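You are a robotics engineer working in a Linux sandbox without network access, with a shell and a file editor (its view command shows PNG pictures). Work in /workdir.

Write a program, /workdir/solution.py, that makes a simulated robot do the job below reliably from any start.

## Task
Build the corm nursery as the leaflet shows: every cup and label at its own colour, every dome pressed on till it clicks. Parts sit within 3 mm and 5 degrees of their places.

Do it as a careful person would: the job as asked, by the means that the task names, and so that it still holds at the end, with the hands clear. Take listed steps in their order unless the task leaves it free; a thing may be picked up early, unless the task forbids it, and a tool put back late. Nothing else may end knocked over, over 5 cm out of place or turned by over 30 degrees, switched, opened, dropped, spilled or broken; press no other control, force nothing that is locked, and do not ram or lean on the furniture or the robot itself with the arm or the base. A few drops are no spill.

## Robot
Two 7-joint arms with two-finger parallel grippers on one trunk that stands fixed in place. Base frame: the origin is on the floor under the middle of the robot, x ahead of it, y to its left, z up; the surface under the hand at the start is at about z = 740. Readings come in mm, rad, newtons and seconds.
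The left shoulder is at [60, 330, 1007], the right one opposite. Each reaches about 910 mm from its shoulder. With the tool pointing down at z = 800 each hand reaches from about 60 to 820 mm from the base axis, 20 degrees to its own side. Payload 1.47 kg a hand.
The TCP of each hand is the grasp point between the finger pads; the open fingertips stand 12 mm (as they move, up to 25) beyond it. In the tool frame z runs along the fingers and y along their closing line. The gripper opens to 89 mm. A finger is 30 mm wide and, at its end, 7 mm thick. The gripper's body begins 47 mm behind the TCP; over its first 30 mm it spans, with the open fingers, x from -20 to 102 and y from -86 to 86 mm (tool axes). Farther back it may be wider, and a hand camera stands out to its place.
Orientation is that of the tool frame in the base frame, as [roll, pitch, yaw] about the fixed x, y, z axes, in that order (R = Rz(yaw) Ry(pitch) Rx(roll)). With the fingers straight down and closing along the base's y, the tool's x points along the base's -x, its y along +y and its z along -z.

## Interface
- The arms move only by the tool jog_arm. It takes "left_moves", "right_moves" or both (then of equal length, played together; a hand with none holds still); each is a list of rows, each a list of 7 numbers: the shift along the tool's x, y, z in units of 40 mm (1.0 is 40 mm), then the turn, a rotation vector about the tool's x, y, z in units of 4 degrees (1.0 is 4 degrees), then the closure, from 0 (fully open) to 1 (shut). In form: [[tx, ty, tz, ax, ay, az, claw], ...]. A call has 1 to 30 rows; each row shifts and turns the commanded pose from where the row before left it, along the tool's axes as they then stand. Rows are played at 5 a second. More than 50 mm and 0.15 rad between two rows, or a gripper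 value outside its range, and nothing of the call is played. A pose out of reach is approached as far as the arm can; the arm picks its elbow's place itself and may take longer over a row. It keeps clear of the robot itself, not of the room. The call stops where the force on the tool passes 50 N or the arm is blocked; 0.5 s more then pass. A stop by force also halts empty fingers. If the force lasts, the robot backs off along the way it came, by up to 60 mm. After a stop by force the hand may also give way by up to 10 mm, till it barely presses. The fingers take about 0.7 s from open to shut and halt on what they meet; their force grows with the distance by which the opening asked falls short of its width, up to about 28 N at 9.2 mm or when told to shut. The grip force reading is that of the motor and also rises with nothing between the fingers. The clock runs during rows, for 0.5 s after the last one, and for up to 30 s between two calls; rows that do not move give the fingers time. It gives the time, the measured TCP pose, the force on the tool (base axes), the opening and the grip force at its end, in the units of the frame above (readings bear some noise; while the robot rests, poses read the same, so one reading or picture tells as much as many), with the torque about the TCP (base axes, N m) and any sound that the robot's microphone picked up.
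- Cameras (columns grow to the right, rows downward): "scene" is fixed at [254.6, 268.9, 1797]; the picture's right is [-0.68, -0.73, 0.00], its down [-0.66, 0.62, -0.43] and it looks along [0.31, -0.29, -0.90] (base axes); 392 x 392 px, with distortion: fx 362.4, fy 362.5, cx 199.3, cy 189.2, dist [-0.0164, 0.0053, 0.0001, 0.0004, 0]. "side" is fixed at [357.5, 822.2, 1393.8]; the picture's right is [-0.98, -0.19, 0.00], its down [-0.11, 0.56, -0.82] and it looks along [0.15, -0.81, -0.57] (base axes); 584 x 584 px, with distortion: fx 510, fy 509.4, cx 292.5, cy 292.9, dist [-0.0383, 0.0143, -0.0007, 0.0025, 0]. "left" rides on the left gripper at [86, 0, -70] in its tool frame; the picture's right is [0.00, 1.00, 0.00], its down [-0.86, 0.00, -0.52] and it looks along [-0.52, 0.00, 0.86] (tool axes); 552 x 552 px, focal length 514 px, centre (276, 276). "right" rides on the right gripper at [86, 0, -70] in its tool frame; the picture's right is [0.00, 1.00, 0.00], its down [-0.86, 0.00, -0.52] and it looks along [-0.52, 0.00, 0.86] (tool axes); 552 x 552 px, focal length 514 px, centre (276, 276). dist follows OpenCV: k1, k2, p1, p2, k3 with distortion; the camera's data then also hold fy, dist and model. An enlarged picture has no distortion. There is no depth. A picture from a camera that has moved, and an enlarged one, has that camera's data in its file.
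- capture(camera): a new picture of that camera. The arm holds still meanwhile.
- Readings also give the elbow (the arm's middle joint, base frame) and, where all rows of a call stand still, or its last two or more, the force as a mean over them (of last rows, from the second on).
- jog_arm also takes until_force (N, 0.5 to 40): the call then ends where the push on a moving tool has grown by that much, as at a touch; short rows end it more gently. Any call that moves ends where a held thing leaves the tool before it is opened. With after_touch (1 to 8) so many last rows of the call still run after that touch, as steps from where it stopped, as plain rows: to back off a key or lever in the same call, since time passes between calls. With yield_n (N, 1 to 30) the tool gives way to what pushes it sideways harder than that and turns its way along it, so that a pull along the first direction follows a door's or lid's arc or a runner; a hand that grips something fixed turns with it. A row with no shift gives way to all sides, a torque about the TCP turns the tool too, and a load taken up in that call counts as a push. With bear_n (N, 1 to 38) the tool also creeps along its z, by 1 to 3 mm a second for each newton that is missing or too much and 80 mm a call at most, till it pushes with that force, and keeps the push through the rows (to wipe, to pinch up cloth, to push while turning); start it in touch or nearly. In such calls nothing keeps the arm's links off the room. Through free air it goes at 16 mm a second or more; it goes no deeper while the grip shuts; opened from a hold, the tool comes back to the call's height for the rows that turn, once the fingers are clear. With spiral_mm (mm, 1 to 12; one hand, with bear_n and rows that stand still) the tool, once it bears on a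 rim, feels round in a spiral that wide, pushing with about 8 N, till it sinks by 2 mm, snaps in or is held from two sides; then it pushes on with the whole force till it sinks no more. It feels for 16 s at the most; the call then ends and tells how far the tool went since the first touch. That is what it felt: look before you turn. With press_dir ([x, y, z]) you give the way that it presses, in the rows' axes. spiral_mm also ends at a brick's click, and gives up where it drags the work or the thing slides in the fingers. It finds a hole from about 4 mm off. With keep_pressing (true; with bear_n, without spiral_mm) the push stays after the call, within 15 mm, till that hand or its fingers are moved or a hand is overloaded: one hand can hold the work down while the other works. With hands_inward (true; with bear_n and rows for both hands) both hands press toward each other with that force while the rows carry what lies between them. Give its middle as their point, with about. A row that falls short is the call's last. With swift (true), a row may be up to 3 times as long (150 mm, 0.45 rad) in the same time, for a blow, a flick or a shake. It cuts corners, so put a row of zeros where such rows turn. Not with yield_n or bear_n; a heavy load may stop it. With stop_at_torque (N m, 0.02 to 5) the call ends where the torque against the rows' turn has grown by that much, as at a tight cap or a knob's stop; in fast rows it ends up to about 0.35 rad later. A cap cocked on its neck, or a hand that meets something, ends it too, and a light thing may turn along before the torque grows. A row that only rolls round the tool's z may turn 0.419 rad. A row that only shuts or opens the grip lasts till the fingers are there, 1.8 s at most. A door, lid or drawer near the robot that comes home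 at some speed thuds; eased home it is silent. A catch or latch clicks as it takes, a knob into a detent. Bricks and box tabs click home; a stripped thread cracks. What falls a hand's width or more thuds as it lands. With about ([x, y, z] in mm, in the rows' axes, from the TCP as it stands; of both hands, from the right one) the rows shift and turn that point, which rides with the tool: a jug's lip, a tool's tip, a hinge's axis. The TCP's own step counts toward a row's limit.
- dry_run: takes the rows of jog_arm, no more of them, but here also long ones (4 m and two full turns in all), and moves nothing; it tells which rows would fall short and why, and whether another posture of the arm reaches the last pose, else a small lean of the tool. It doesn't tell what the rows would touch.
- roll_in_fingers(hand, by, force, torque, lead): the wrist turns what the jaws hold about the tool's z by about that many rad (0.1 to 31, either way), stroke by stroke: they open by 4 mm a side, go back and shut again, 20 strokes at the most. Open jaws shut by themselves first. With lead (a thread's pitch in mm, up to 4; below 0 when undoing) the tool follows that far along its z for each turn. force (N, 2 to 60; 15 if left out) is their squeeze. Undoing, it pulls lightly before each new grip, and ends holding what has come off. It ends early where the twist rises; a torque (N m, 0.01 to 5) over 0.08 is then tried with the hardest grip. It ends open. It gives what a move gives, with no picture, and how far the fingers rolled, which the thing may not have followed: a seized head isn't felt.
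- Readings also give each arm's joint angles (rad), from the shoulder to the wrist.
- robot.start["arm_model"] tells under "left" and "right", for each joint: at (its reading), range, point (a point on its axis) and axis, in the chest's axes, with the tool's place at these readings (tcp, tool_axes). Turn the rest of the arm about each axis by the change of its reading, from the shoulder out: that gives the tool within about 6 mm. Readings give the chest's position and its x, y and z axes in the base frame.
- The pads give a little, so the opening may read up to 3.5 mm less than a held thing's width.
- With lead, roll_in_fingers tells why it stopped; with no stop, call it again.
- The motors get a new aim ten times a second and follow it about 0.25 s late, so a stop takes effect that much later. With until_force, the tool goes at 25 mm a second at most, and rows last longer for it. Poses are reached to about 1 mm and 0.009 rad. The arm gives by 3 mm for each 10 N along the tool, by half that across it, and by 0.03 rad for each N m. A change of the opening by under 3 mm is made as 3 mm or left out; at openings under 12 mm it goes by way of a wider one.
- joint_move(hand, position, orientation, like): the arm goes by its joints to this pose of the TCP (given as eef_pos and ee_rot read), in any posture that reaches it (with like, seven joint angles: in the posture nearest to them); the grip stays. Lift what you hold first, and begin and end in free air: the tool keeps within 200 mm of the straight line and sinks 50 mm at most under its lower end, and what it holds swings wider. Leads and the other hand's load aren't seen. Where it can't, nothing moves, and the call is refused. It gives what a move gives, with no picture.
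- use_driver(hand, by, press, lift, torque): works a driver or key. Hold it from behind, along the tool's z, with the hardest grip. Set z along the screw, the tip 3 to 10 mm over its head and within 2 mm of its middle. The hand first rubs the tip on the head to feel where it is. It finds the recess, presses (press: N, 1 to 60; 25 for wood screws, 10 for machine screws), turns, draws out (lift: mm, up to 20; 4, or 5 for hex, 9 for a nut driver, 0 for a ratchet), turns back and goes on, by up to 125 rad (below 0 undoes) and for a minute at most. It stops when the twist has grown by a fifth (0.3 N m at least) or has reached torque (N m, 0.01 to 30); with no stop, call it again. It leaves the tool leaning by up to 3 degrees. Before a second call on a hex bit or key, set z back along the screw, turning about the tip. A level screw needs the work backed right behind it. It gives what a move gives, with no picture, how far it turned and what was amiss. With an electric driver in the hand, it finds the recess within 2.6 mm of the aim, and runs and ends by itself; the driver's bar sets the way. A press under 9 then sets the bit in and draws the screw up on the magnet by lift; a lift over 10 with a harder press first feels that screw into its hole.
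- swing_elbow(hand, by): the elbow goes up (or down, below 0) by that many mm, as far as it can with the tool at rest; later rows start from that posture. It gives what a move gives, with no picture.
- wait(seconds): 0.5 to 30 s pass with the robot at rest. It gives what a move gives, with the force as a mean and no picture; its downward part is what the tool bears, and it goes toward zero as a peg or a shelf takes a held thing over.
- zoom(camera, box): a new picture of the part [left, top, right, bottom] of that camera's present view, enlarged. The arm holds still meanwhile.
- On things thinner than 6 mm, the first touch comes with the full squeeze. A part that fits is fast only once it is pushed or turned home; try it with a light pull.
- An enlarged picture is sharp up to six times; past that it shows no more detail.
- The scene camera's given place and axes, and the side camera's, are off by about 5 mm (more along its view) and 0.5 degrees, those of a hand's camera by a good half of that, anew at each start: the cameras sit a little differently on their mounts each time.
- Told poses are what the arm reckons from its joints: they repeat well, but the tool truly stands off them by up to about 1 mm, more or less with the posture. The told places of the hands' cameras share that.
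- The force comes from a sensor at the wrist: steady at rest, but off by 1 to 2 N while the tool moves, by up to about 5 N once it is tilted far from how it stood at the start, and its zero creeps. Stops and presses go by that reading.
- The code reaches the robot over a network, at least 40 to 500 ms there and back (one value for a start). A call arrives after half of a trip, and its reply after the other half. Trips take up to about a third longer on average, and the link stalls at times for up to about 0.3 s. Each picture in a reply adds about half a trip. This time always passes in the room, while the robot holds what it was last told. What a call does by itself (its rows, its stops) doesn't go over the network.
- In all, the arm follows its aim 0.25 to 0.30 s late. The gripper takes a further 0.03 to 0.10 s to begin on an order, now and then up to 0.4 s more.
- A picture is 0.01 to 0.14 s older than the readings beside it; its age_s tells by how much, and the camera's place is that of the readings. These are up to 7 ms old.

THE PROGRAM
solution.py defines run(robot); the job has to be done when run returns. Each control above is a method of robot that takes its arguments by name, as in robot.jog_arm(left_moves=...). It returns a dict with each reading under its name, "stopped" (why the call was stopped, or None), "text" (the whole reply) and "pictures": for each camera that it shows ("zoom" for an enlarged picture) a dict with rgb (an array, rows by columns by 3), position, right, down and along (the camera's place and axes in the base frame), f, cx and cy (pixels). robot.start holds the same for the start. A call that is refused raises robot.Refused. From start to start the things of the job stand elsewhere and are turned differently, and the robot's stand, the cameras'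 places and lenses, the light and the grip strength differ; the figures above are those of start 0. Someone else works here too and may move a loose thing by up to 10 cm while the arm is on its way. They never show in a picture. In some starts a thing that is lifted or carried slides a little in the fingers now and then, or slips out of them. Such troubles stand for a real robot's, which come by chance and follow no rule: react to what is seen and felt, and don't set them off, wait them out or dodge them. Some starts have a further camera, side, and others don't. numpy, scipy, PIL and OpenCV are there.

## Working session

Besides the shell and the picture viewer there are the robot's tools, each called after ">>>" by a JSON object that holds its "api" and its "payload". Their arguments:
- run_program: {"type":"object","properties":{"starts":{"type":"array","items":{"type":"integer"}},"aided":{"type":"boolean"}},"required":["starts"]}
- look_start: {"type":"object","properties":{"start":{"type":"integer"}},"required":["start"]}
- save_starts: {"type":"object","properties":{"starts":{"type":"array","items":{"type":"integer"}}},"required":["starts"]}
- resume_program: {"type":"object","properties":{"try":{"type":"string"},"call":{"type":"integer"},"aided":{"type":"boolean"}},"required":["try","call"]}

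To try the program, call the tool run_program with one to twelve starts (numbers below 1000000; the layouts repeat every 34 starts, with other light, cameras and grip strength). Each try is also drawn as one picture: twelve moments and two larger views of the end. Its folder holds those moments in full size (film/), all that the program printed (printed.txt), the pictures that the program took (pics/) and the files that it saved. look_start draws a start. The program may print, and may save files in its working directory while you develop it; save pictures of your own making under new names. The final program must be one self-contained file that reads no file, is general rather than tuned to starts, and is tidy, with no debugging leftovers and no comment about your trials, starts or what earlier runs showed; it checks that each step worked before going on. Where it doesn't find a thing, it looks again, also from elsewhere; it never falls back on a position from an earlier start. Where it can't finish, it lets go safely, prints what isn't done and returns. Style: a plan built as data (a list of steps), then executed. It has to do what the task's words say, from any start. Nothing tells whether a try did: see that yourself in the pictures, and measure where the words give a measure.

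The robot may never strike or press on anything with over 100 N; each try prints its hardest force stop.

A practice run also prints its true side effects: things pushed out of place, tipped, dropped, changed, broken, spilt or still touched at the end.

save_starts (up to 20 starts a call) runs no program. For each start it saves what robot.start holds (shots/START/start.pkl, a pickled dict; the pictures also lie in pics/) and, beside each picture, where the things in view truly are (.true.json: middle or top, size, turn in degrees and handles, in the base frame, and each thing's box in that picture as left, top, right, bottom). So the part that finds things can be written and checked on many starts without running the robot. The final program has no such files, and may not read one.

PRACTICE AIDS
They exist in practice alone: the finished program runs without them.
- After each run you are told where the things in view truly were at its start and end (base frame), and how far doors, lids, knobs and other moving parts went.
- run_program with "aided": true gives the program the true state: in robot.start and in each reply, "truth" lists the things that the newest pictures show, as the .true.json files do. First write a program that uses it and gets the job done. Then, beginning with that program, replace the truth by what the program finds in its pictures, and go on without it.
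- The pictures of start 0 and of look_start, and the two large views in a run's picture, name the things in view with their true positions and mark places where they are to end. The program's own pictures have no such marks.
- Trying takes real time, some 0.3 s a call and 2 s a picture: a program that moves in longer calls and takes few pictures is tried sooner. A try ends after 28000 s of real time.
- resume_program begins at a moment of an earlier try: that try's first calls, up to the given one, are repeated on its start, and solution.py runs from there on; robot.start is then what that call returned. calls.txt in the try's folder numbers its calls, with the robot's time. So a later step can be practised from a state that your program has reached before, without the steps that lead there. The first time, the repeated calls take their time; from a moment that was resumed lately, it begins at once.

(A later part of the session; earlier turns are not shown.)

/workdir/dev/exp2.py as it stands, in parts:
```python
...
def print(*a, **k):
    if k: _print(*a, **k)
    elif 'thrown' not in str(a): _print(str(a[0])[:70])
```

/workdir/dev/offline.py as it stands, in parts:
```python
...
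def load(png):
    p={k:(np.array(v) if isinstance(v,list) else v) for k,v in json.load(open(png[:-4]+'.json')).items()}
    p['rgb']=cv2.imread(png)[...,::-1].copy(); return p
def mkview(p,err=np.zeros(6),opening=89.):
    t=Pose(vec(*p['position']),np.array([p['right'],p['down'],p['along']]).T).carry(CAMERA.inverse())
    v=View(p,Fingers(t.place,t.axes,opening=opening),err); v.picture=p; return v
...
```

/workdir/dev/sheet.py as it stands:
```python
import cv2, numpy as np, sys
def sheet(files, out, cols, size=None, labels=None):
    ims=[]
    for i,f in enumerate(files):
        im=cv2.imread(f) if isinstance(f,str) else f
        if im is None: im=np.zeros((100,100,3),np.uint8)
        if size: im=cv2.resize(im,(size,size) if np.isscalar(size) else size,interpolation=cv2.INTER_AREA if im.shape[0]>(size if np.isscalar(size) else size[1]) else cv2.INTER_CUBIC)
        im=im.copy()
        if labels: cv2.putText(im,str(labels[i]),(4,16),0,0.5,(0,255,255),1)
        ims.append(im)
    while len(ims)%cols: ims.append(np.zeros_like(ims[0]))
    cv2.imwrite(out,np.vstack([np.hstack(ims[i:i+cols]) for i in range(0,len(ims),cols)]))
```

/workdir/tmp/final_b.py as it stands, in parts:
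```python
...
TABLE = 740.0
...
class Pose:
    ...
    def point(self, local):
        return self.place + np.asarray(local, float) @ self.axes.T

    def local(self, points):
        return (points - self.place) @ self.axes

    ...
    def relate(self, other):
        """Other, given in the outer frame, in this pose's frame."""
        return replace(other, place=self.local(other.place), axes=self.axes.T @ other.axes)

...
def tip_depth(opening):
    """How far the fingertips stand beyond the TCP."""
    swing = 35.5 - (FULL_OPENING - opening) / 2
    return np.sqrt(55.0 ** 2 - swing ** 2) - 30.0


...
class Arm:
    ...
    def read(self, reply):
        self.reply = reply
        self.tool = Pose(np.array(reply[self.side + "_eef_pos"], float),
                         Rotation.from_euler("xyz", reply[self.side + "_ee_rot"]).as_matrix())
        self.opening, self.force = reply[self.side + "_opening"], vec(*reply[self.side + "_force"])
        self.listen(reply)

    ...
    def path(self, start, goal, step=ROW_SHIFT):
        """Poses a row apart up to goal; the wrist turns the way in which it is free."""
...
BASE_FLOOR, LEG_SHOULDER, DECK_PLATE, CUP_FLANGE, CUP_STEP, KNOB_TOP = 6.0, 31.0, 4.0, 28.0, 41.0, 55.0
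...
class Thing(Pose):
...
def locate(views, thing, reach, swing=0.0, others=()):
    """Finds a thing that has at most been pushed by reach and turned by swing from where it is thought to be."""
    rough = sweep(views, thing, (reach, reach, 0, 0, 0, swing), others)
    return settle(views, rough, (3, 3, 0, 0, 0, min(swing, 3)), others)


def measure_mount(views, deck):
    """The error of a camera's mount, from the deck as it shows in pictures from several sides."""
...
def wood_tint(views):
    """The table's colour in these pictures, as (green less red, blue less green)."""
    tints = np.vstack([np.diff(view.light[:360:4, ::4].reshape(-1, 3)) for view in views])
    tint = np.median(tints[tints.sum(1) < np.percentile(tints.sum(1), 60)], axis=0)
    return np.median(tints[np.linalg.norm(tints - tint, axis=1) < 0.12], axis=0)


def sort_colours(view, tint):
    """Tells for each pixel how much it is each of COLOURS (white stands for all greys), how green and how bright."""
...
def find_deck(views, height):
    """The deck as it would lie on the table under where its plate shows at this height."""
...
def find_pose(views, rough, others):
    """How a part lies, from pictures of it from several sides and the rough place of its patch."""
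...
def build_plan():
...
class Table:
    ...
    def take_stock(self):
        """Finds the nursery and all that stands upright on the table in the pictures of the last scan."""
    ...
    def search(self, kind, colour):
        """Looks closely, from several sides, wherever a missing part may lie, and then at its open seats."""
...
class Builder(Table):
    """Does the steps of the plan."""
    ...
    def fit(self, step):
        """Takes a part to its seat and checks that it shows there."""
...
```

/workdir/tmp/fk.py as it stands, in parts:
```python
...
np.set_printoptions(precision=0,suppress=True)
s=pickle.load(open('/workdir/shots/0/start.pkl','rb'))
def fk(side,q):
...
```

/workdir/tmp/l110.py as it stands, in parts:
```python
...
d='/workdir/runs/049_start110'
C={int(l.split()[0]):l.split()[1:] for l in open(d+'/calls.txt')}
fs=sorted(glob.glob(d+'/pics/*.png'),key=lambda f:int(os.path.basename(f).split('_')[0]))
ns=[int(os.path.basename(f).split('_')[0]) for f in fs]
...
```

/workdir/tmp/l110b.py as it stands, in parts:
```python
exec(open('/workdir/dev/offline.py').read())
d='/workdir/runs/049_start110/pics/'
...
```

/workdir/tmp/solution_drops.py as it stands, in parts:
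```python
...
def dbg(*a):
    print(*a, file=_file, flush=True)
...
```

View /workdir/tmp/b.png

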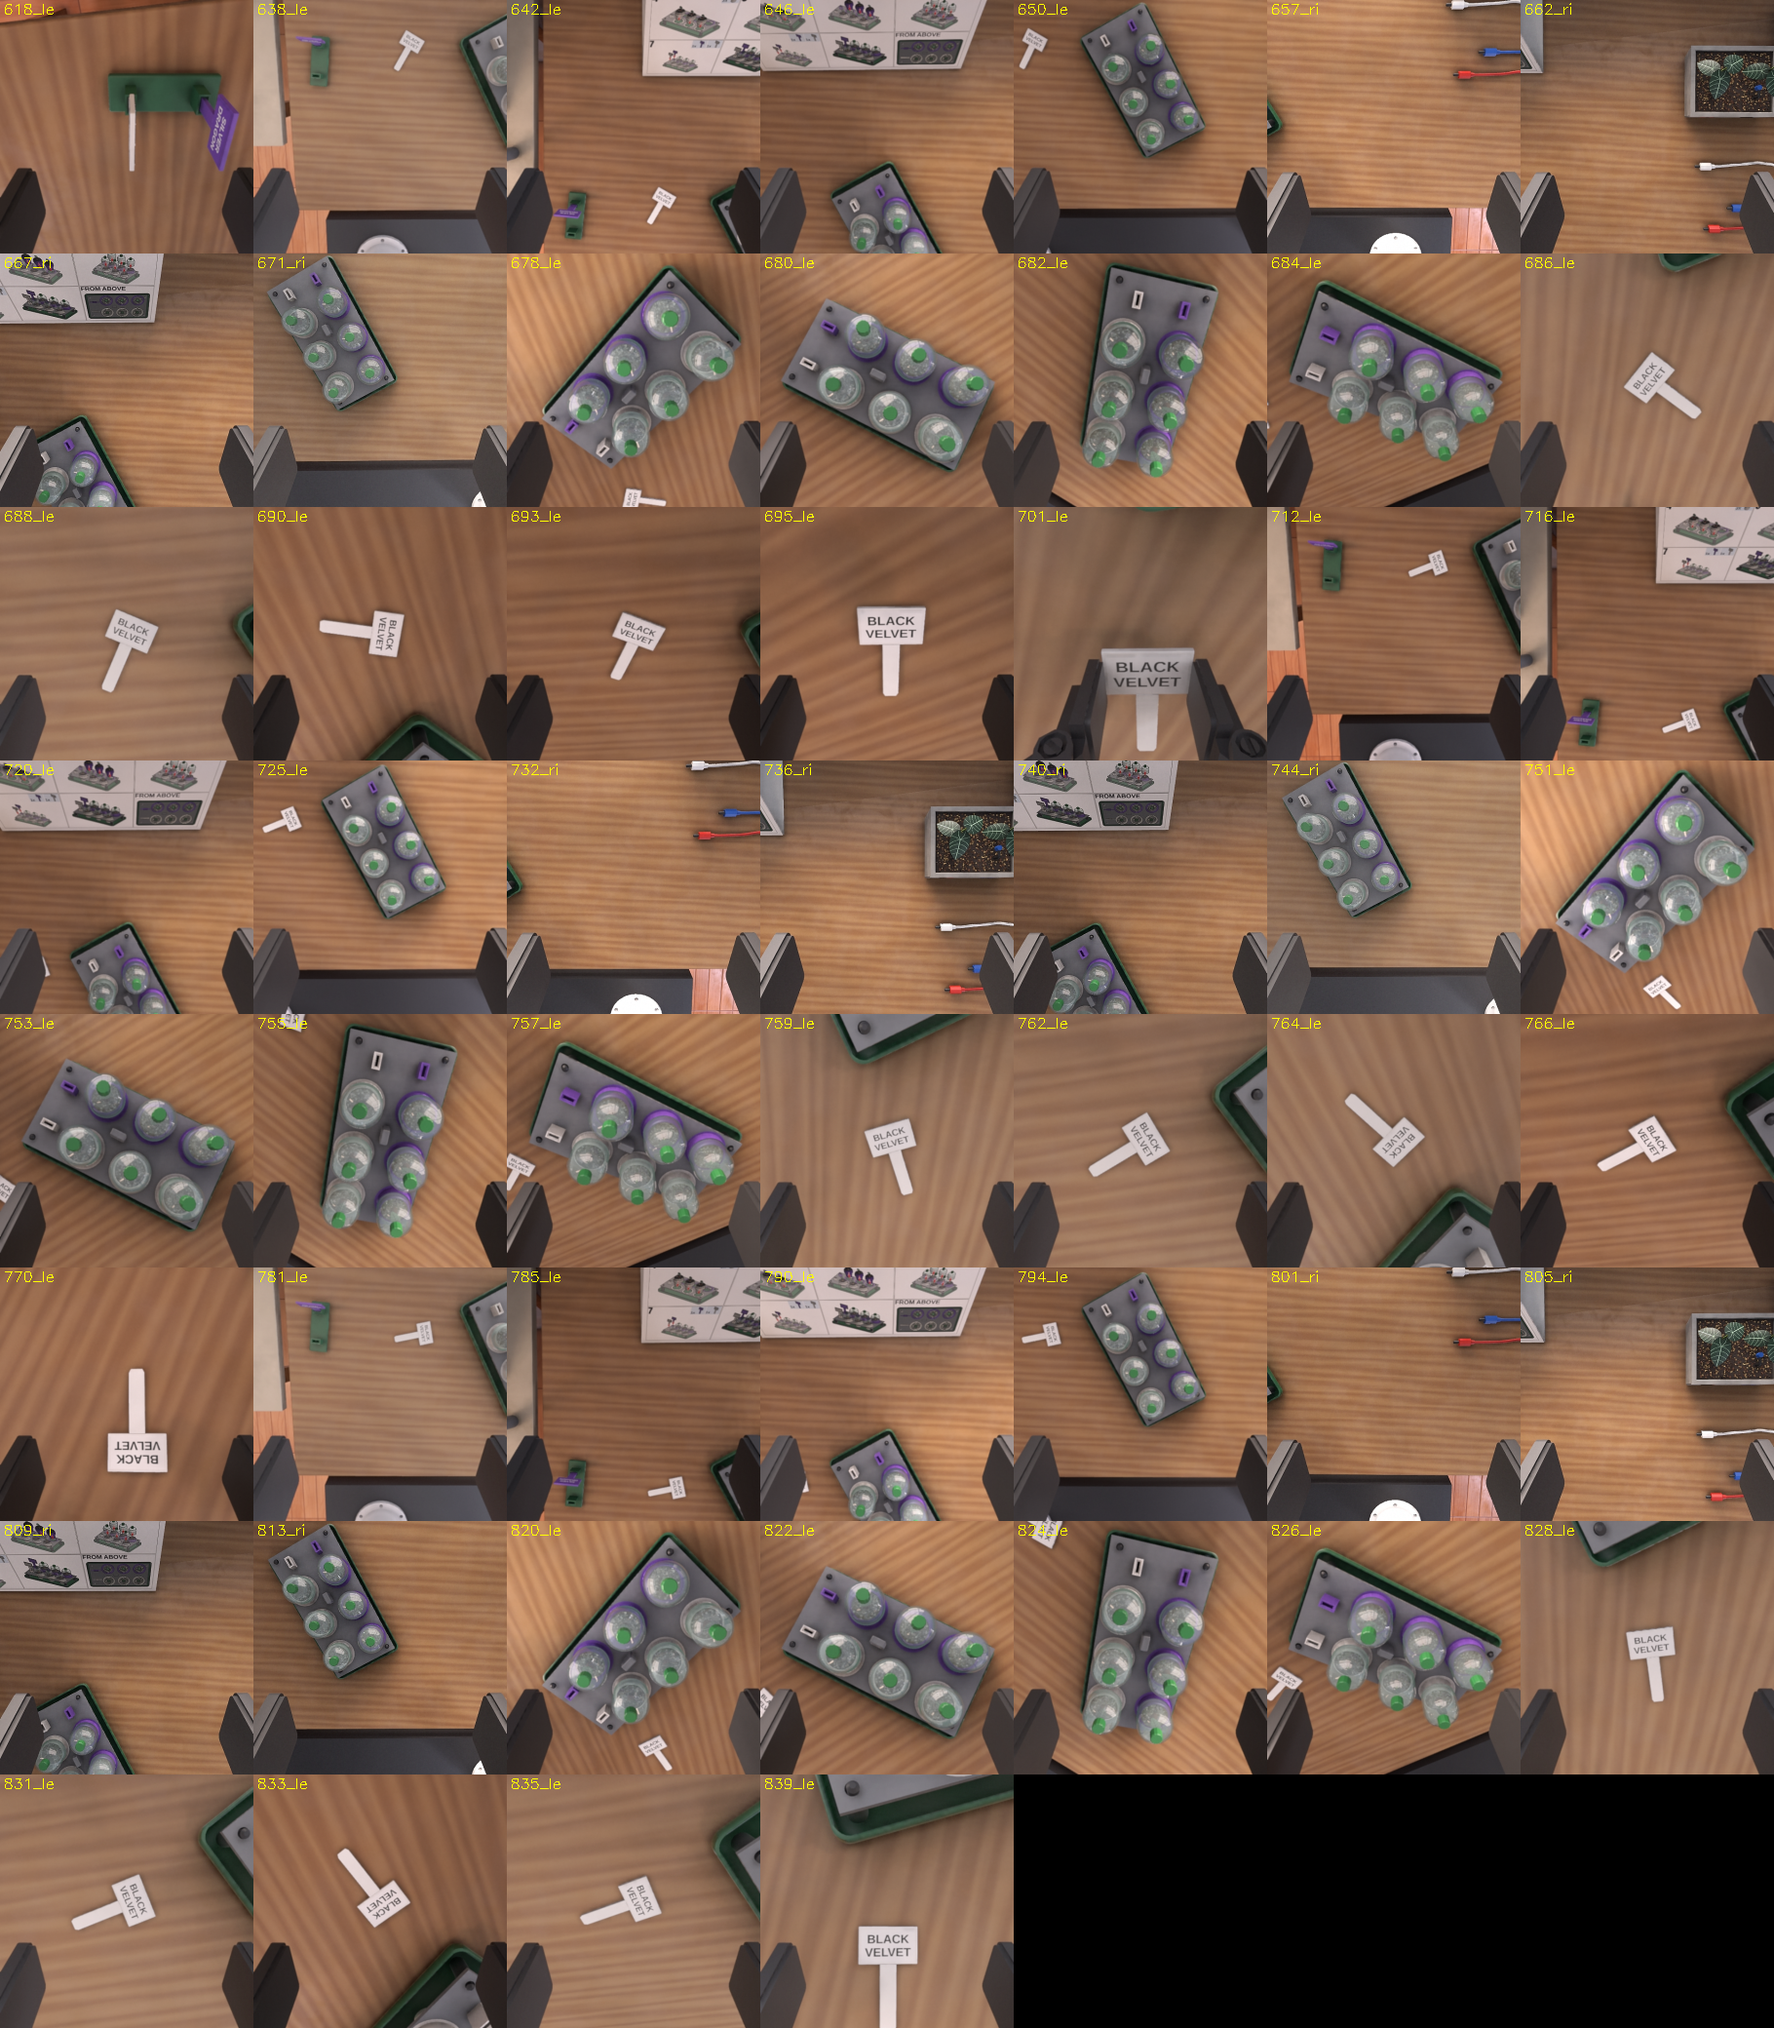

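```bash
cd /workdir && ls -la dev | head -50; cat dev/debug.py; for f in dev/*resum*; do [ $(wc -c <$f) -lt 6000 ] && echo "== $f" && cat $f; done; ls runs | grep -E "start(16|50|84)$"
```

```text
total 288
drwxr-xr-x  2 agent agent  4096 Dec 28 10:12 .
drwxr-xr-x 13 agent agent  4096 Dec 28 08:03 ..
-rwxr-xr-x  1 agent agent   392 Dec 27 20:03 after.sh
-rwxr-xr-x  1 agent agent   124 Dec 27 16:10 build.sh
-rw-r--r--  1 agent agent  6247 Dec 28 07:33 debug.py
-rw-r--r--  1 agent agent  1625 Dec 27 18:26 drops.py
-rw-r--r--  1 agent agent   396 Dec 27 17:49 ed.py
-rw-r--r--  1 agent agent  2038 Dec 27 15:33 edge0.py
-rw-r--r--  1 agent agent  2756 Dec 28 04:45 exp.py
-rw-r--r--  1 agent agent  4427 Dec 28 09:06 exp2.py
-rw-r--r--  1 agent agent  2316 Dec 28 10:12 exp3.py
-rw-r--r--  1 agent agent   864 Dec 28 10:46 exp3a.py
-rw-r--r--  1 agent agent  1261 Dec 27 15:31 grid.py
-rw-r--r--  1 agent agent  3347 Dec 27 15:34 lib0.py
-rw-r--r--  1 agent agent  1554 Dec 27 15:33 m1.py
-rw-r--r--  1 agent agent  1400 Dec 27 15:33 m2.py
-rw-r--r--  1 agent agent  2460 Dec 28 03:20 mkresume.py
-rw-r--r--  1 agent agent  1561 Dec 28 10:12 model.py
-rw-r--r--  1 agent agent  1204 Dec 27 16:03 offline.py
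-rw-r--r--  1 agent agent   839 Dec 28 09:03 pics.py
-rw-r--r--  1 agent agent  1291 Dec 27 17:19 post.py
-rw-r--r--  1 agent agent  1132 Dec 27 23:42 probe2.py
-rw-r--r--  1 agent agent  3813 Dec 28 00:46 probe3.py
-rw-r--r--  1 agent agent  1966 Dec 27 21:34 probe_head.py
-rw-r--r--  1 agent agent  1214 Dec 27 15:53 reach.py
-rw-r--r--  1 agent agent  1187 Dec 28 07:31 replay.py
-rw-r--r--  1 agent agent   691 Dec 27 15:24 sheet.py
-rw-r--r--  1 agent agent  1141 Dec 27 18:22 show.py
-rw-r--r--  1 agent agent   775 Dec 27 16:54 stats.py
-rw-r--r--  1 agent agent  1190 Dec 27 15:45 t1.py
-rw-r--r--  1 agent agent  1728 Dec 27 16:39 t10.py
-rw-r--r--  1 agent agent  1153 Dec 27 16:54 t11.py
-rw-r--r--  1 agent agent  1142 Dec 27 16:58 t12.py
-rw-r--r--  1 agent agent   748 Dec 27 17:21 t13.py
-rw-r--r--  1 agent agent  1312 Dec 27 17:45 t14.py
-rw-r--r--  1 agent agent   641 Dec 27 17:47 t15.py
-rw-r--r--  1 agent agent  1542 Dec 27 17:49 t16.py
-rw-r--r--  1 agent agent  1182 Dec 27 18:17 t17.py
-rw-r--r--  1 agent agent  1085 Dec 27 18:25 t18.py
-rw-r--r--  1 agent agent  1086 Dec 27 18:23 t19.py
-rw-r--r--  1 agent agent   600 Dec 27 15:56 t2.py
-rw-r--r--  1 agent agent   848 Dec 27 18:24 t20.py
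-rw-r--r--  1 agent agent   500 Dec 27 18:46 t21.py
-rw-r--r--  1 agent agent   906 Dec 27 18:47 t22.py
-rw-r--r--  1 agent agent  1566 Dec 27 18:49 t23.py
-rw-r--r--  1 agent agent   570 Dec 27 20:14 t24.py
-rw-r--r--  1 agent agent   564 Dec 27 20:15 t25.py
-rw-r--r--  1 agent agent   561 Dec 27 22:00 t26.py
-rw-r--r--  1 agent agent   638 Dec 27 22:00 t27.py


# ================================================================ development aids
import pickle, time, traceback
np.set_printoptions(precision=2, suppress=True, linewidth=200)
LOG, FITS = [], []
_file = open('dbg.txt', 'w')
def dbg(*a):
    print(*a, file=_file, flush=True)
def P(p): return f'({p.place[0]:.1f} {p.place[1]:.1f} {p.place[2]:.1f} yaw {p.yaw:.1f} lean {p.lean if isinstance(p,Thing) else 180-p.lean:.1f})'
def Q(arm): return '['+' '.join(f'{q:.1f}' for q in arm.reply[arm.side+'_joint angles'])+']'
def look(self):
    r = self.robot.capture(camera=self.side); picture = r['pictures'][self.side]; self.listen(r)
    if 'heard' in r['text']: dbg('   capture', [l for l in r['text'].splitlines() if l.startswith('heard')])
    v = View(picture, Fingers(self.tool.place, self.tool.axes, opening=self.opening), self.mount_error); v.n = len(LOG)
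    h = self.held
    LOG.append(dict(side=self.side, picture={**picture, 'rgb': cv2.imencode('.png', picture['rgb'])[1]}, tool=(self.tool.place, self.tool.axes), opening=self.opening, err=self.mount_error,
                    truth=r.get('truth'), held=h and (h.place, h.axes, h.kind, h.colour), stage=STAGE[-1]))
    if STAGE[-1] != 'scan' or v.n % 4 == 0 or self.wound_up: dbg(f'  look {v.n} {self.side} {P(self.tool)} q{Q(self)}')
    return v
Arm.look = look
STAGE = ['']
_jog = Arm.jog
def jog(self, poses, **o):
    s = _jog(self, poses, **o); r = self.reply
    extra = [l for l in r['text'].split('\n') if l and not l.startswith(('left_', 'right_', 'chest', 't:', 'left joints allow', 'right joints allow', 'truth', 'stops so far'))]
    extra = ['touch' if 'changed by as much' in e else e[:220] for e in extra]
    if o or extra or len(poses) == 3 and poses[0] is poses[2] or np.linalg.norm(self.tool.place-self.aim.place) > 4:
        dbg(f"    t{r['t']:.0f} {len(poses)}r {' '.join(f'{k[:4]}{v}' for k,v in o.items() if k!='press_dir')} {P(self.tool)} off {(self.tool.place-poses[-1].place).round(1)} F {r[self.side+'_force']} op {self.opening} {extra or ''}{Q(self) if extra and extra!=['touch'] else ''}")
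    return s
Arm.jog = jog
_settle = settle
QUIET = [False]
def note(views, thing, f, others, frame=np.eye(3)):
    sw = np.degrees(Rotation.from_matrix(f.axes @ thing.axes.T).as_rotvec()) @ frame
    dbg(f'    fit v{views[0].n}{"+" if len(views)>1 else ""} {thing.kind} {P(f)} d {((f.place-thing.place)@frame).round(1)} r {sw.round(1)} m {f.match:.2f}')
    for view in views: FITS.append((view.n, f.kind, f.place, f.axes, [(o.kind, o.place, o.axes) for o in others], thing.place, thing.axes))
def settle(views, thing, play, others=(), frame=np.eye(3), pivot=None):
    f = _settle(views, thing, play, others, frame, pivot)
    if not QUIET[0]: note(views, thing, f, others, frame)
    return f
_find_pose = find_pose
def find_pose(views, rough, others):
    was = QUIET[0]; QUIET[0] = True; t0 = time.process_time()
    f = _find_pose(views, rough, others); QUIET[0] = was
    dbg(f'   pose from {rough.place.round()} {time.process_time()-t0:.0f}s'); note(views, rough, f, others)
    return f
STATES = []
def _wrap(name, quiet=False, after=None, say=True):
    old = getattr(Builder, name)
    def new(self, *a, **k):
        was = QUIET[0]; QUIET[0] = quiet; STAGE.append(name)
        if say: dbg(f'{name} {[x.name if isinstance(x, Step) else x for x in a if isinstance(x, (Step, str))] or ""}')
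        if name in ('search', 'choose_way'):
            T = lambda t: (t.place, t.axes, t.kind, t.colour, t.match, t.stray)
            STATES.append((name, len(LOG), [x for x in a if not isinstance(x, Step)], [self.plan.index(s) for s in self.done], T(self.base), T(self.stand), [T(t) for t in self.loose], [v.n for v in self.views]))
        try: r = old(self, *a, **k)
        except Trouble as e:
            if not getattr(e, 'told', 0): dbg(f'!! {name}: {e}'); e.told = 1
            raise
        finally: QUIET[0] = was; STAGE.pop()
        if after: after(self, r)
        return r
    setattr(Builder, name, new)
_wrap('scan', True)
_wrap('measure_mounts', True, lambda b, r: dbg([a.mount_error for a in b.arms]))
_wrap('take_stock', True, lambda b, r: dbg('; '.join(f'{t.kind}{(t.colour or "")[:1]} {t.place[0]:.0f},{t.place[1]:.0f} {t.match:.2f}' for t in (b.base, b.stand, *b.loose))))
_wrap('choose_way', False, lambda b, w: dbg(f'  {w.arm.side} cost {w.cost:.1f} {P(w.part)} pick {P(w.part.carry(w.pick))} {"direct" if w.put else f"DETOUR rel {180-w.pick.lean:.0f} low {w.hold.low} gap {w.hold.gap} aside {w.hold.aside}"}' if w else '  NO WAY'))
_wrap('hints', False, lambda b, r: dbg('   hints', [(*h.place.round().astype(int).tolist(), round(h.match, 2)) for h in r[:3]]), False)
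_wrap('holds', False, lambda b, r: r or dbg('    DOES NOT HOLD'), False)
_wrap('steady', False, lambda b, r: dbg('   steadies', [(a.side, P(a.tool), Q(a)) for a in b.arms if a.post]))
def watch(b, r):
    r = b.arms[0].robot.capture(camera='scene') if 'truth' in b.arms[0].robot.start and b.clicked else {}
    c = sorted([t for t in r.get('truth', []) if 'corm' in t['name']], key=lambda t: (t['name'], round(t['centre'][1] / 35)))
    if c: dbg('   CUPS', ' | '.join(f"{t['centre'][2]-789:.0f} {t['tilt']:.0f} {t['yaw']:.0f}" for t in c))
_wrap('press_home', False, watch)
_wrap('fit', False, watch, False)
_wrap('sign_off', False, watch)
_lean = Arm.lean
def lean(self, push, step=1.0):
    _lean(self, push, step); dbg(f"    t{self.reply['t']:.0f} lean {push:.1f} {P(self.tool)} push {self.push.round(1)}")
Arm.lean = lean
for _n in ('pick', 'put', 'set_down', 'inspect', 'search', 'empty_hands', 'drag'): _wrap(_n)
_posture = Arm.take_posture
def take_posture(self, pose):
    q, w = Q(self), self.wound_up; ok = _posture(self, pose)
    if w or not ok or self.wound_up or self.reply['stopped']: dbg(f'posture {self.side} {q} -> {Q(self)} {ok} {self.reply["stopped"]}')
    return ok
Arm.take_posture = take_posture
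_run = run
def run(robot):
    try: _run(robot)
    except Exception:
        dbg(traceback.format_exc()); print(traceback.format_exc()[-250:])
    import resource; dbg('peak MB', resource.getrusage(0).ru_maxrss / 1e3, 'cpu', time.process_time())
    pickle.dump((LOG, FITS), open('log.pkl', 'wb')); pickle.dump(STATES, open('states.pkl', 'wb'))
== dev/mkresume.py
# usage: mkresume.py RUN n_done [scenario code] -> dev/tmp_resume.py
import base64
exec(open('/workdir/dev/replay.py').read())
run,n=sys.argv[1],int(sys.argv[2]); scenario=sys.argv[3] if len(sys.argv)>3 else 'pass'
L=restore(run,'choose_way',None); first=restore(run,'choose_way',0)
d=glob.glob(f'/workdir/runs/{run}*')[-1]
st=[s for s in pickle.load(open(d+'/states.pkl','rb')) if s[0]=='choose_way']
k=max(i for i,s in enumerate(st) if len(s[3])<=n and not any(t[5] for t in s[6])); b=restore(run,'choose_way',k)
errs=[[e['err'] for e in b.LOG if e['side']==s][-1].round(3).tolist() for s in ('left','right')]
masks=[base64.b64encode(cv2.imencode('.png',m.astype(np.uint8))[1]).decode() for m in first.backdrops]
open('/workdir/dev/tmp_resume.py','w').write(f'''
import base64
TRIES = 4
MODEL = {R.start['arm_model']!r}
MASKS = {masks!r}
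def toss(b, n, shift, tilt=0, spin=0):
    step = [s for s in b.plan if s.kind == 'cup'][n]
    b.done = [s for s in b.done if not (s.kind and s.seat[:2] == step.seat[:2])]
    part = replace(b.seat(step), kind=CAPPED); b.loose.append(part)
    way = min((w for t, w in b.ways(part, FITTING_HOLDS[CAPPED], (0,))), key=lambda w: w.cost); arm = way.arm
    b.pick(way)
    goal = shifted(arm.load, vec(*shift, *(tilt * vec(np.cos(np.radians(spin)), np.sin(np.radians(spin)), 0))), np.eye(3), arm.load.point((0, 0, 20)))
    if np.hypot(*shift[:2]) > 30: b.travel(arm, goal.carry(arm.held.inverse()))
    else: arm.move(arm.aim.moved(UP * shift[2]), goal.carry(arm.held.inverse()))
    dbg('TOSS', P(arm.load)); b.let_go(arm); arm.move(arm.aim.moved(UP * 80)); b.last_mishap = arm.tool
def _run(robot):
    robot.start.setdefault('arm_model', MODEL)
    b = Builder(robot, build_plan())
    b.done = b.plan[:{n}]; b.clicked = {{s.seat for s in b.done if s.action == 'press_home'}}
    b.base = Thing(vec(*{b.base.place.round(2).tolist()}), turn(UP, {b.base.yaw:.2f}), 'base')
    for arm, e in zip(b.arms, {errs}): arm.mount_error = vec(*e); arm.claw = 0.0
    b.backdrops = [cv2.imdecode(np.frombuffer(base64.b64decode(m), np.uint8), 0).astype(np.float32) for m in MASKS]
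    for arm in b.arms:
        if arm.opening < 1 and arm.tool.place[2] < 820:
            arm.claw = 1.0; arm.post = Relief.of_shut_hand(arm.tool)
    def again():
        b.scan(); b.find_all()
    again()
    {scenario}
    b.execute(robot.Refused); b.stand_down(robot.Refused)
    print('open:', [s.name for s in b.plan if s not in b.done])
''')
013_start50
043_start84
```

```bash
cd /workdir && sed -n 420,600p solution.py
```

```text
        enter, leave = np.minimum(a, b).max(1), np.maximum(a, b).min(1)
        return (enter < leave) & (leave > 0) & (enter < 1)


class Marks:
    """Circles (x, y, z, radius) and rectangles (x, y, z, half length, half width, corner) on level faces."""

    def __init__(self, circles=(), rectangles=()):
        self.circles, self.rectangles = circles, rectangles

    def skin(self):
        return np.zeros((0, 3))

    def edges(self, eye, gap):
        found = [circle(vec(x, y, z), radius, gap) for x, y, z, radius in self.circles]
        for x, y, z, a, b, corner in self.rectangles:
            for s in (-1, 1):
                found.append(line(vec(x - a + corner, y + s * b, z), vec(x + a - corner, y + s * b, z), gap))
                found.append(line(vec(x + s * a, y - b + corner, z), vec(x + s * a, y + b - corner, z), gap))
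        return found

    def hides(self, points, eye):
        return np.zeros(len(points), bool)


PEGS = [(x, y) for x in (-121.0, 121.0) for y in (-54.0, 54.0)]
RINGS = {"white": [(x, -36.0) for x in (-50.0, 20.0, 90.0)], "purple": [(x, 36.0) for x in (-50.0, 20.0, 90.0)]}
SOCKETS = {"white": (-103.0, -27.5), "purple": (-103.0, 27.5)}
STAND_SLOTS = [(0.0, y, 8.0) for y in (-30.0, 30.0)]
HANDLE = -15.0
CAPPED = "capped cup"  # a cup that has left its ring with its dome clicked on
BASE_FLOOR, LEG_SHOULDER, DECK_PLATE, CUP_FLANGE, CUP_STEP, KNOB_TOP = 6.0, 31.0, 4.0, 28.0, 41.0, 55.0

SHAPES = {
    "base": [Marks(rectangles=[(0, 0, 15.5, 142.2, 75.2, 13), (0, 0, 15.5, 139, 72, 11), (0, 0, 1, 141.6, 74.6, 13)]),
             Block((-141.5, -74.5, 0), (141.5, 74.5, 5.9), shows=False),
             *[Lathe([(4, 6), (4, 18.3), (2.3, 20)], (0, 1, 2), (x, y, 0)) for x, y in PEGS]],
    "leg": [Lathe([(8, 0), (8, 31), (3.8, 31), (3.8, 37.5), (1.9, 40)], (0, 1, 2, 3, 4))],
    "deck": [Marks([(x, y, 4, r) for row in RINGS.values() for x, y in row for r in (22.2, 28.5)]
                   + [(x, y, 4, 4.4) for x, y in PEGS],
                   [(0, 0, 4, 132, 66, 0)] + [(x, y, 24, a, b, 0) for x, y in SOCKETS.values()
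                                              for a, b in ((9.5, 5), (7.8, 3.3))]),
             Block((-132, -66, 0), (132, 66, 4), shows=False),
             Block((HANDLE - 10, -5, 4), (HANDLE + 10, 5, 28), shows=False),
             *[Block((x - 9.5, y - 5, 4), (x + 9.5, y + 5, 24), shows=False) for x, y in SOCKETS.values()]],
    "cup": [Lathe([(17, 0), (20.3, 27), (25, 27), (25, 41), (22, 41), (22, 47.5), (20.7, 49), (19.5, 49)],
                  (0, 2, 3, 5, 7))],
    "dome": [Lathe([(7.9, 43), (7.9, 53.5), (7, 55)], (0, 2)),
             Lathe([(25, 0), (25, 27), (24.2, 32.7), (21.8, 37.6), (18.2, 40.9), (14, 42)], (0,), opaque=False)],
    "label": [Block((-4.5, -1.2, 0), (4.5, 1.2, 2.5), shows=False), Block((-6, -1.5, 2.5), (6, 1.5, 50)),
              Block((-21.8, -1.5, 50.2), (21.8, 1.5, 78))],
    "stand": [Marks(rectangles=[(0, 0, 7.5, 18, 50, 3)]),
              *[Block((-9.5, y - 5, 8), (9.5, y + 5, 28), shows=False) for _, y, _ in STAND_SLOTS]],
}
SHAPES["peg"] = [Lathe([(4, 0), (4, 12.3), (2.3, 14)], (0, 1, 2))]
SHAPES["dull dome"] = [Lathe(solid.corners, solid.rims) for solid in SHAPES["dome"]]
SHAPES[CAPPED] = [Lathe([*SHAPES["cup"][0].corners[:3], *SHAPES["dome"][1].corners + (0, CUP_STEP)], (0, 2, 3)),
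                  Lathe(SHAPES["dome"][0].corners + (0, CUP_STEP), (0, 2))]
SHAPES["frame"] = SHAPES["base"][:2] + [Lathe(SHAPES["leg"][0].corners, (0, 1, 2, 3, 4), (x, y, BASE_FLOOR))
                                        for x, y in PEGS]

# Room that each part takes: (x, y, half length, half width, rounding, height).
ROOM = {
    "base": [(0, 0, 142, 75, 0, 6), *[(0, y, 140, 0, 2, 16) for y in (-73, 73)],
             *[(x, 0, 0, 73, 2, 16) for x in (-140, 140)], *[(x, y, 0, 0, 4, 20) for x, y in PEGS]],
    "leg": [(0, 0, 0, 0, 8, 40)],
    "deck": [(0, 0, 132, 66, 0, 4), (HANDLE, 0, 10, 5, 0, 28), *[(x, y, 9.5, 5, 0, 24) for x, y in SOCKETS.values()]],
    "cup": [(0, 0, 0, 0, 25, 49), (0, 0, 0, 0, 18, 72)],
    "dome": [(0, 0, 0, 0, 25, 42), (0, 0, 0, 0, 8, 56)],
    CAPPED: [(0, 0, 0, 0, 25, 83), (0, 0, 0, 0, 8, 97)],
    "label": [(0, 0, 22, 2, 0, 78)],
    "stand": [(0, 0, 18, 50, 0, 8), *[(0, y, 9.5, 5, 0, 30) for y in (-30, 30)]],
}


@dataclass(eq=False)
class Thing(Pose):
    kind: str = None
    colour: str = None
    match: float = 0.0
    stray: bool = False

    @property
    def shape(self):
        return SHAPES[self.kind]

    @property
    def sort(self):
        return self.kind, self.colour

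    @property
    def made_of(self):
        return [("cup", self.colour), ("dome", None)] if self.kind == CAPPED else [self.sort]

    @property
    def skin(self):
        """Points all over the thing."""
        return self.point(np.vstack([solid.skin() for solid in self.shape]))

    @property
    def lowest(self):
        return self.skin[:, 2].min()


@dataclass(eq=False)
class Fingers(Thing):
    opening: float = FULL_OPENING

    @property
    def shape(self):
        inner, tip = self.opening / 2 - 1.0, tip_depth(self.opening)
        return [Block((-17, s * inner, tip - 55), (17, s * (inner + 20), tip + 3), shows=False) for s in (-1, 1)]


# ---------------------------------------------------------------- pictures and model fitting

FEWEST_POINTS = 14


def sample(image, pixels, border=cv2.BORDER_REPLICATE):
    """Reads an image at a table of (column, row) places."""
    grid = (pixels - 0.5).astype(np.float32)
    return cv2.remap(image, grid[..., 0], grid[..., 1], cv2.INTER_LINEAR, borderMode=border)


def mount_pose(error):
    """The camera in the tool's frame, given its mount's three shifts and three turns."""
    return CAMERA.carry(Pose(error[:3], Rotation.from_rotvec(np.radians(error[3:])).as_matrix()))


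class View:
    """A hand camera's picture, with the pose that the hand had."""

    def __init__(self, picture, hand, mount_error):
        self.hand, self.f, self.centre = hand, picture["f"], vec(picture["cx"], picture["cy"])
        self.size = vec(*picture["rgb"].shape[1::-1])
        self.light = np.log(picture["rgb"].astype(np.float32) + 16.0)
        self.grey = self.light.mean(2)
        self.slopes, self.shades, self.greenness, self.bright = {}, None, None, None
        self.set_mount(mount_error)
        self.free = 1 - self.cover(hand.point(finger.skin()) for finger in hand.shape)

    def set_mount(self, error):
        camera = self.hand.carry(mount_pose(error))
        self.eye, self.axes = camera.place, camera.axes

    def project(self, points):
        seen = (points - self.eye) @ self.axes
        return self.centre + self.f * seen[..., :2] / np.maximum(seen[..., 2:], 1.0)

    def cover(self, clouds):
        """A mask of the pixels within the hull of any of the clouds of points."""
        mask = np.zeros(self.grey.shape, np.float32)
        for points in clouds:
            pixels = np.clip(self.project(points), -3000, 3000).astype(np.int32)
            cv2.fillConvexPoly(mask, cv2.convexHull(pixels), 1.0)
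        return mask

    def pixels_per_mm(self, point):
        return self.f / max((point - self.eye) @ self.axes[:, 2], 30.0)

    def shows(self, points, others=(), border=3.0):
        """Which of the points are in the picture and hidden by neither the fingers nor the others."""
        pixels = self.project(points)
        seen = ((pixels > border) & (pixels < self.size - border)).all(1)
        for thing in (self.hand, *others):
            local, eye = thing.local(points), thing.local(self.eye)
            for solid in thing.shape:
                seen[seen] = ~solid.hides(local[seen], eye)
        return seen

    def mean_at(self, image, points, others=()):
        """The image's mean over those of the points that are in view."""
        seen = self.shows(points, others)
        return sample(image, self.project(points[seen])[None])[0].mean(0) if seen.any() else 0 * image[0, 0]

    def edge_strength(self, pixels, normals, blur):
        """How strong an edge runs across the normals, in units of the picture's usual slope."""
        if blur not in self.slopes:
            soft = cv2.GaussianBlur(self.light, (0, 0), blur)
            du, dv = cv2.Scharr(soft, cv2.CV_32F, 1, 0) / 32, cv2.Scharr(soft, cv2.CV_32F, 0, 1) / 32
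```

```bash
cd /workdir && python3 - <<'EOF'
import glob,re
for f in sorted(glob.glob('runs/0[3-5]*/dbg.txt')):
    L=open(f).read().split('\n')
    for i,l in enumerate(L):
        if 'DETOUR' in l and re.search(r'low (42|50|58) ',l) and 'label' in ''.join(L[max(0,i-2):i+4]):
            res=[]
            for m in L[i+1:i+14]:
                if ' op ' in m and ' 3r ' in m: res.append(re.search(r'F \[.*?\] op \S+',m).group(0)); 
                if m.startswith('!!'): res.append(m[:60]); break
            print(f.split('/')[1], l.strip()[:190], res[:2])
EOF
grep -n "dome on purple cup 3" -B3 -A14 runs/043_start84/dbg.txt | cut -c1-220 | head -60
```

```text
032_start79 left cost 46.2 (546.8 421.9 748.0 yaw 95.9 lean 0.0) pick (547.3 416.6 834.1 yaw -84.1 lean 20.0) DETOUR rel 20 low 58 gap 18 aside 0 ['F [0.2, 0.4, 0.1] op 0.0', 'F [-0.9, -1.2, -0.2] op 0.0']
043_start85 right cost 80.3 (506.8 355.2 742.0 yaw -54.2 lean 90.3) pick (452.7 316.0 769.4 yaw 35.4 lean 30.3) DETOUR rel 60 low 42 gap 18 aside 0.0 ['F [-0.9, -0.2, 1.5] op 88.8', 'F [-2.3, -0.2, 2.5] op 62.1']
043_start85 right cost 82.2 (507.3 357.8 741.7 yaw -73.9 lean 89.8) pick (443.3 339.2 769.3 yaw -164.2 lean 29.8) DETOUR rel 60 low 42 gap 18 aside 0.0 ['F [-0.8, 0.4, 1.5] op 88.8', 'F [-2.6, 0.7, 2.6] op 62.1']
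043_start85 right cost 80.9 (421.6 200.4 742.3 yaw -134.8 lean 90.2) pick (374.4 247.6 769.6 yaw -44.0 lean 30.3) DETOUR rel 60 low 42 gap 18 aside 0.0 ['F [-1.6, 0.1, 2.2] op 88.8', 'F [-1.7, 1.2, 2.5] op 61.6']
043_start85 right cost 81.0 (420.7 160.3 741.9 yaw -134.5 lean 90.2) pick (373.3 207.3 769.7 yaw 136.3 lean 30.2) DETOUR rel 60 low 42 gap 18 aside 0.0 ['F [-1.9, 0.5, 2.2] op 88.8', 'F [-1.8, 1.0, 2.0] op 62.1']
043_start86 left cost 46.1 (662.2 456.9 748.0 yaw 97.3 lean 0.0) pick (662.8 451.7 834.1 yaw -82.7 lean 20.0) DETOUR rel 20 low 58 gap 18 aside 0 ['F [-0.5, -0.3, 0.0] op 0.0', 'F [-0.2, -0.6, 0.3] op 0.0']
046_start40 left cost 82.7 (648.6 332.2 741.4 yaw -25.7 lean 89.7) pick (629.2 291.5 766.4 yaw -113.8 lean 60.3) DETOUR rel 150 low 58 gap 18 aside 0.0 ['F [1.3, 0.8, 1.0] op 61.9', 'F [1.4, 1.0, 3.4] op 43.9']
046_start40 left cost 56.9 (639.6 360.0 741.7 yaw -145.9 lean 89.9) pick (591.5 431.1 766.5 yaw -54.0 lean 59.9) DETOUR rel 30 low 58 gap 18 aside 0.0 ['F [1.0, 0.9, 0.9] op 61.9', 'F [1.3, 1.2, 2.4] op 0.0']
046_start40 left cost 78.5 (635.1 354.1 741.6 yaw -139.4 lean 89.8) pick (584.7 413.0 768.2 yaw -48.5 lean 49.8) DETOUR rel 40 low 50 gap 18 aside 0.0 ['F [0.8, 0.7, 0.5] op 61.5', 'F [1.5, 1.2, 4.3] op 43.9']
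046_start40 left cost 79.6 (680.5 339.6 741.9 yaw -179.7 lean 90.1) pick (680.5 406.3 769.6 yaw 91.0 lean 30.1) DETOUR rel 60 low 42 gap 18 aside 0.0 ['F [0.9, 1.4, 0.8] op 61.9', 'F [1.7, 1.7, 5.3] op 43.9']
046_start40 left cost 52.4 (699.1 299.1 741.8 yaw 179.7 lean 89.9) pick (699.6 368.8 766.4 yaw -88.8 lean 59.9) DETOUR rel 30 low 42 gap 18 aside 0.0 ['F [1.0, 1.6, 1.2] op 61.5', 'F [1.6, 1.7, 4.5] op 43.9']
046_start54 right cost 77.4 (453.7 375.8 773.3 yaw -80.1 lean 113.7) pick (388.6 364.5 767.2 yaw 9.9 lean 53.7) DETOUR rel 60 low 42 gap 18 aside 0.0 ['F [0.8, 0.9, -0.1] op 88.9', '!! pick: the right arm fell short']
046_start54 right cost 83.4 (453.5 375.7 773.9 yaw -80.2 lean 114.0) pick (388.5 364.3 767.2 yaw 10.0 lean 54.0) DETOUR rel 60 low 42 gap 18 aside 0.0 ['F [0.8, 0.7, -0.1] op 88.9', '!! pick: the right arm fell short']
046_start54 right cost 89.4 (453.5 375.7 773.4 yaw -80.2 lean 113.8) pick (388.4 364.4 767.3 yaw 10.3 lean 53.8) DETOUR rel 60 low 42 gap 18 aside 0.0 ['F [1.0, 0.5, 0.0] op 88.9', '!! pick: the right arm fell short']
046_start54 right cost 95.4 (453.7 375.8 773.5 yaw -80.2 lean 113.8) pick (388.6 364.5 767.2 yaw 9.9 lean 53.8) DETOUR rel 60 low 42 gap 18 aside 0.0 ['F [0.7, 0.7, -0.3] op 88.9', '!! pick: the right arm fell short']
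048_start102 left cost 56.7 (453.0 200.1 740.7 yaw -46.3 lean 89.3) pick (397.2 146.4 768.6 yaw 41.9 lean 49.3) DETOUR rel 40 low 50 gap 18 aside 0.0 ['F [0.5, -1.1, -0.7] op 61.5', 'F [-0.9, -1.7, 5.4] op 44.1']
048_start104 left cost 54.2 (528.5 307.4 742.8 yaw -50.4 lean 90.6) pick (477.1 264.7 769.5 yaw 39.0 lean 30.6) DETOUR rel 60 low 42 gap 18 aside 0.0 ['F [-0.4, 1.5, 0.8] op 61.9', 'F [0.7, 0.5, 7.4] op 44.0']
```

```bash
cd /workdir && cat > dev/clean.py <<'EOF'
# rebuilds a Builder from the pictures of a run that kept no log
import os
exec(open('/workdir/dev/offline.py').read())
class R: start=pickle.load(open('/workdir/shots/0/start.pkl','rb'))
def P(p): return f'({p.place[0]:.1f} {p.place[1]:.1f} {p.place[2]:.1f} yaw {p.yaw:.1f} lean {p.lean if isinstance(p,Thing) else 180-p.lean:.1f})'
def pictures(run):
    d=glob.glob(f'/workdir/runs/{run}*')[-1]
    fs=sorted([f for f in glob.glob(d+'/pics/*.png') if not os.path.basename(f).startswith('000')],key=lambda f:int(os.path.basename(f).split('_')[0]))
    calls=[(int(l.split()[0]),float(l.split()[1])) for l in open(d+'/calls.txt') if 'capture' in l]
    return [dict(n=int(os.path.basename(f).split('_')[0]),side=os.path.basename(f)[:-4].split('_')[1],f=f,call=c,t=t) for f,(c,t) in zip(fs,calls)]
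def rebuild(run):
    ps=pictures(run); b=Builder(R,build_plan()); b.ps=ps; arm={a.side:a for a in b.arms}
    def V(p,sort=True):
        p=p if isinstance(p,dict) else next(q for q in ps if q['n']==p)
        v=mkview(load(p['f']),arm[p['side']].mount_error); v.n=p['n']
        if sort: sort_colours(v,b.tints[arm[p['side']]])
        return v
    def scan(n):
        i=[p['n'] for p in ps].index(n); b.views=[V(p,False) for p in ps[i:i+8]]
        for a,vs in zip(b.arms,(b.views[:4],b.views[4:])):
            b.tints[a]=wood_tint(vs)
            for v in vs: sort_colours(v,b.tints[a])
    b.V,b.rescan=V,scan
    scan(ps[0]['n']); deck=find_deck(b.views,TABLE+DECK_PLATE)
    for side in ('right','left'):
        arm[side].mount_error=measure_mount([V(p) for p in ps[8:16] if p['side']==side],deck)
    scan(ps[0]['n']); b.take_stock()
    return b
EOF
cat > tmp/c116.py <<'EOF'
exec(open('/workdir/dev/clean.py').read())
b=rebuild('056_start116'); print([a.mount_error for a in b.arms],P(b.base))
for n,cl in ((695,(686,688,690,693)),(770,(759,762,764,766)),(839,(828,831,833,835)),(908,(897,899,901,905)),(976,(966,968,972,974)),(1046,(1035,1037,1041,1043)),(1114,(1103,1106,1110,1112))):
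    vs=[b.V(k) for k in cl]
    v=vs[0]; c=v.eye+230*v.axes[:,2]
    lab=find_pose(vs,Thing(c,kind='label',colour='white'),[])
    h=b.V(n); fit=locate([h],lab,8,4,[])
    rel=fit.relate(Pose(h.hand.place*[1,1,0]+[0,0,767],h.hand.axes))
    tip=h.hand.point([[15,0,tip_depth(44)],[-15,0,tip_depth(44)]]); lowc=tip[np.argmin(tip[:,2])]; lowc[2]=741
    print(n,[p['call'] for p in b.ps if p['n']==n],P(lab),round(lab.match,2),P(fit),'hand',P(h.hand),'rel tilt',round(np.degrees(np.arctan2(rel.axes[2,0],-rel.axes[2,2]))),'corner',fit.local(lowc))
EOF
time python3 tmp/c116.py
```

```text
[array([-3.65,  1.48,  1.52,  0.3 ,  0.07,  0.14]), array([-1.25, -1.12,  2.03, -0.01, -0.26,  0.01])] (469.6 42.5 740.0 yaw 28.4 lean 0.0)
695 [630] (504.5 300.2 741.7 yaw 60.3 lean 89.8) 0.81 (504.0 300.3 741.7 yaw 60.5 lean 89.8) hand (554.0 272.0 810.8 yaw -29.9 lean 179.1) rel tilt 90 corner [-0.26 -0.88 72.3 ]
770 [703] (503.6 299.5 740.6 yaw 21.1 lean 88.8) 0.81 (503.4 300.6 740.6 yaw 20.8 lean 88.8) hand (527.8 237.6 816.5 yaw 108.1 lean 141.1) rel tilt -50 corner [-1.16 -1.11 64.54]
839 [770] (496.8 302.9 740.9 yaw 11.8 lean 89.2) 0.8 (496.7 303.0 740.9 yaw 11.5 lean 89.2) hand (510.2 244.7 816.2 yaw -76.4 lean 148.5) rel tilt 121 corner [ 0.02 -0.73 59.24]
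908 [837] (475.6 301.0 741.4 yaw 7.7 lean 89.7) 0.82 (475.9 301.5 741.4 yaw 7.0 lean 89.7) hand (485.4 235.5 816.4 yaw 95.5 lean 151.2) rel tilt -61 corner [-0.53 -0.77 68.69]
976 [904] (459.8 302.0 741.5 yaw -0.6 lean 89.5) 0.82 (459.3 302.0 741.5 yaw -0.5 lean 89.5) hand (459.6 245.0 811.9 yaw -90.8 lean 177.1) rel tilt 90 corner [-0.2  -0.89 42.07]
1046 [972] (436.6 301.8 742.1 yaw -0.8 lean 89.9) 0.8 (436.3 302.5 742.1 yaw -1.1 lean 89.9) hand (436.5 235.4 815.7 yaw 87.9 lean 151.1) rel tilt -61 corner [-0.02 -1.2  68.97]
1114 [1039] (423.4 307.9 741.5 yaw -9.5 lean 90.3) 0.81 (423.2 308.7 741.5 yaw -9.6 lean 90.3) hand (412.2 240.2 815.0 yaw 79.1 lean 140.3) rel tilt -51 corner [-0.43 -0.24 66.03]
real	2m14.921s
user	2m18.768s
sys	0m2.801s
```

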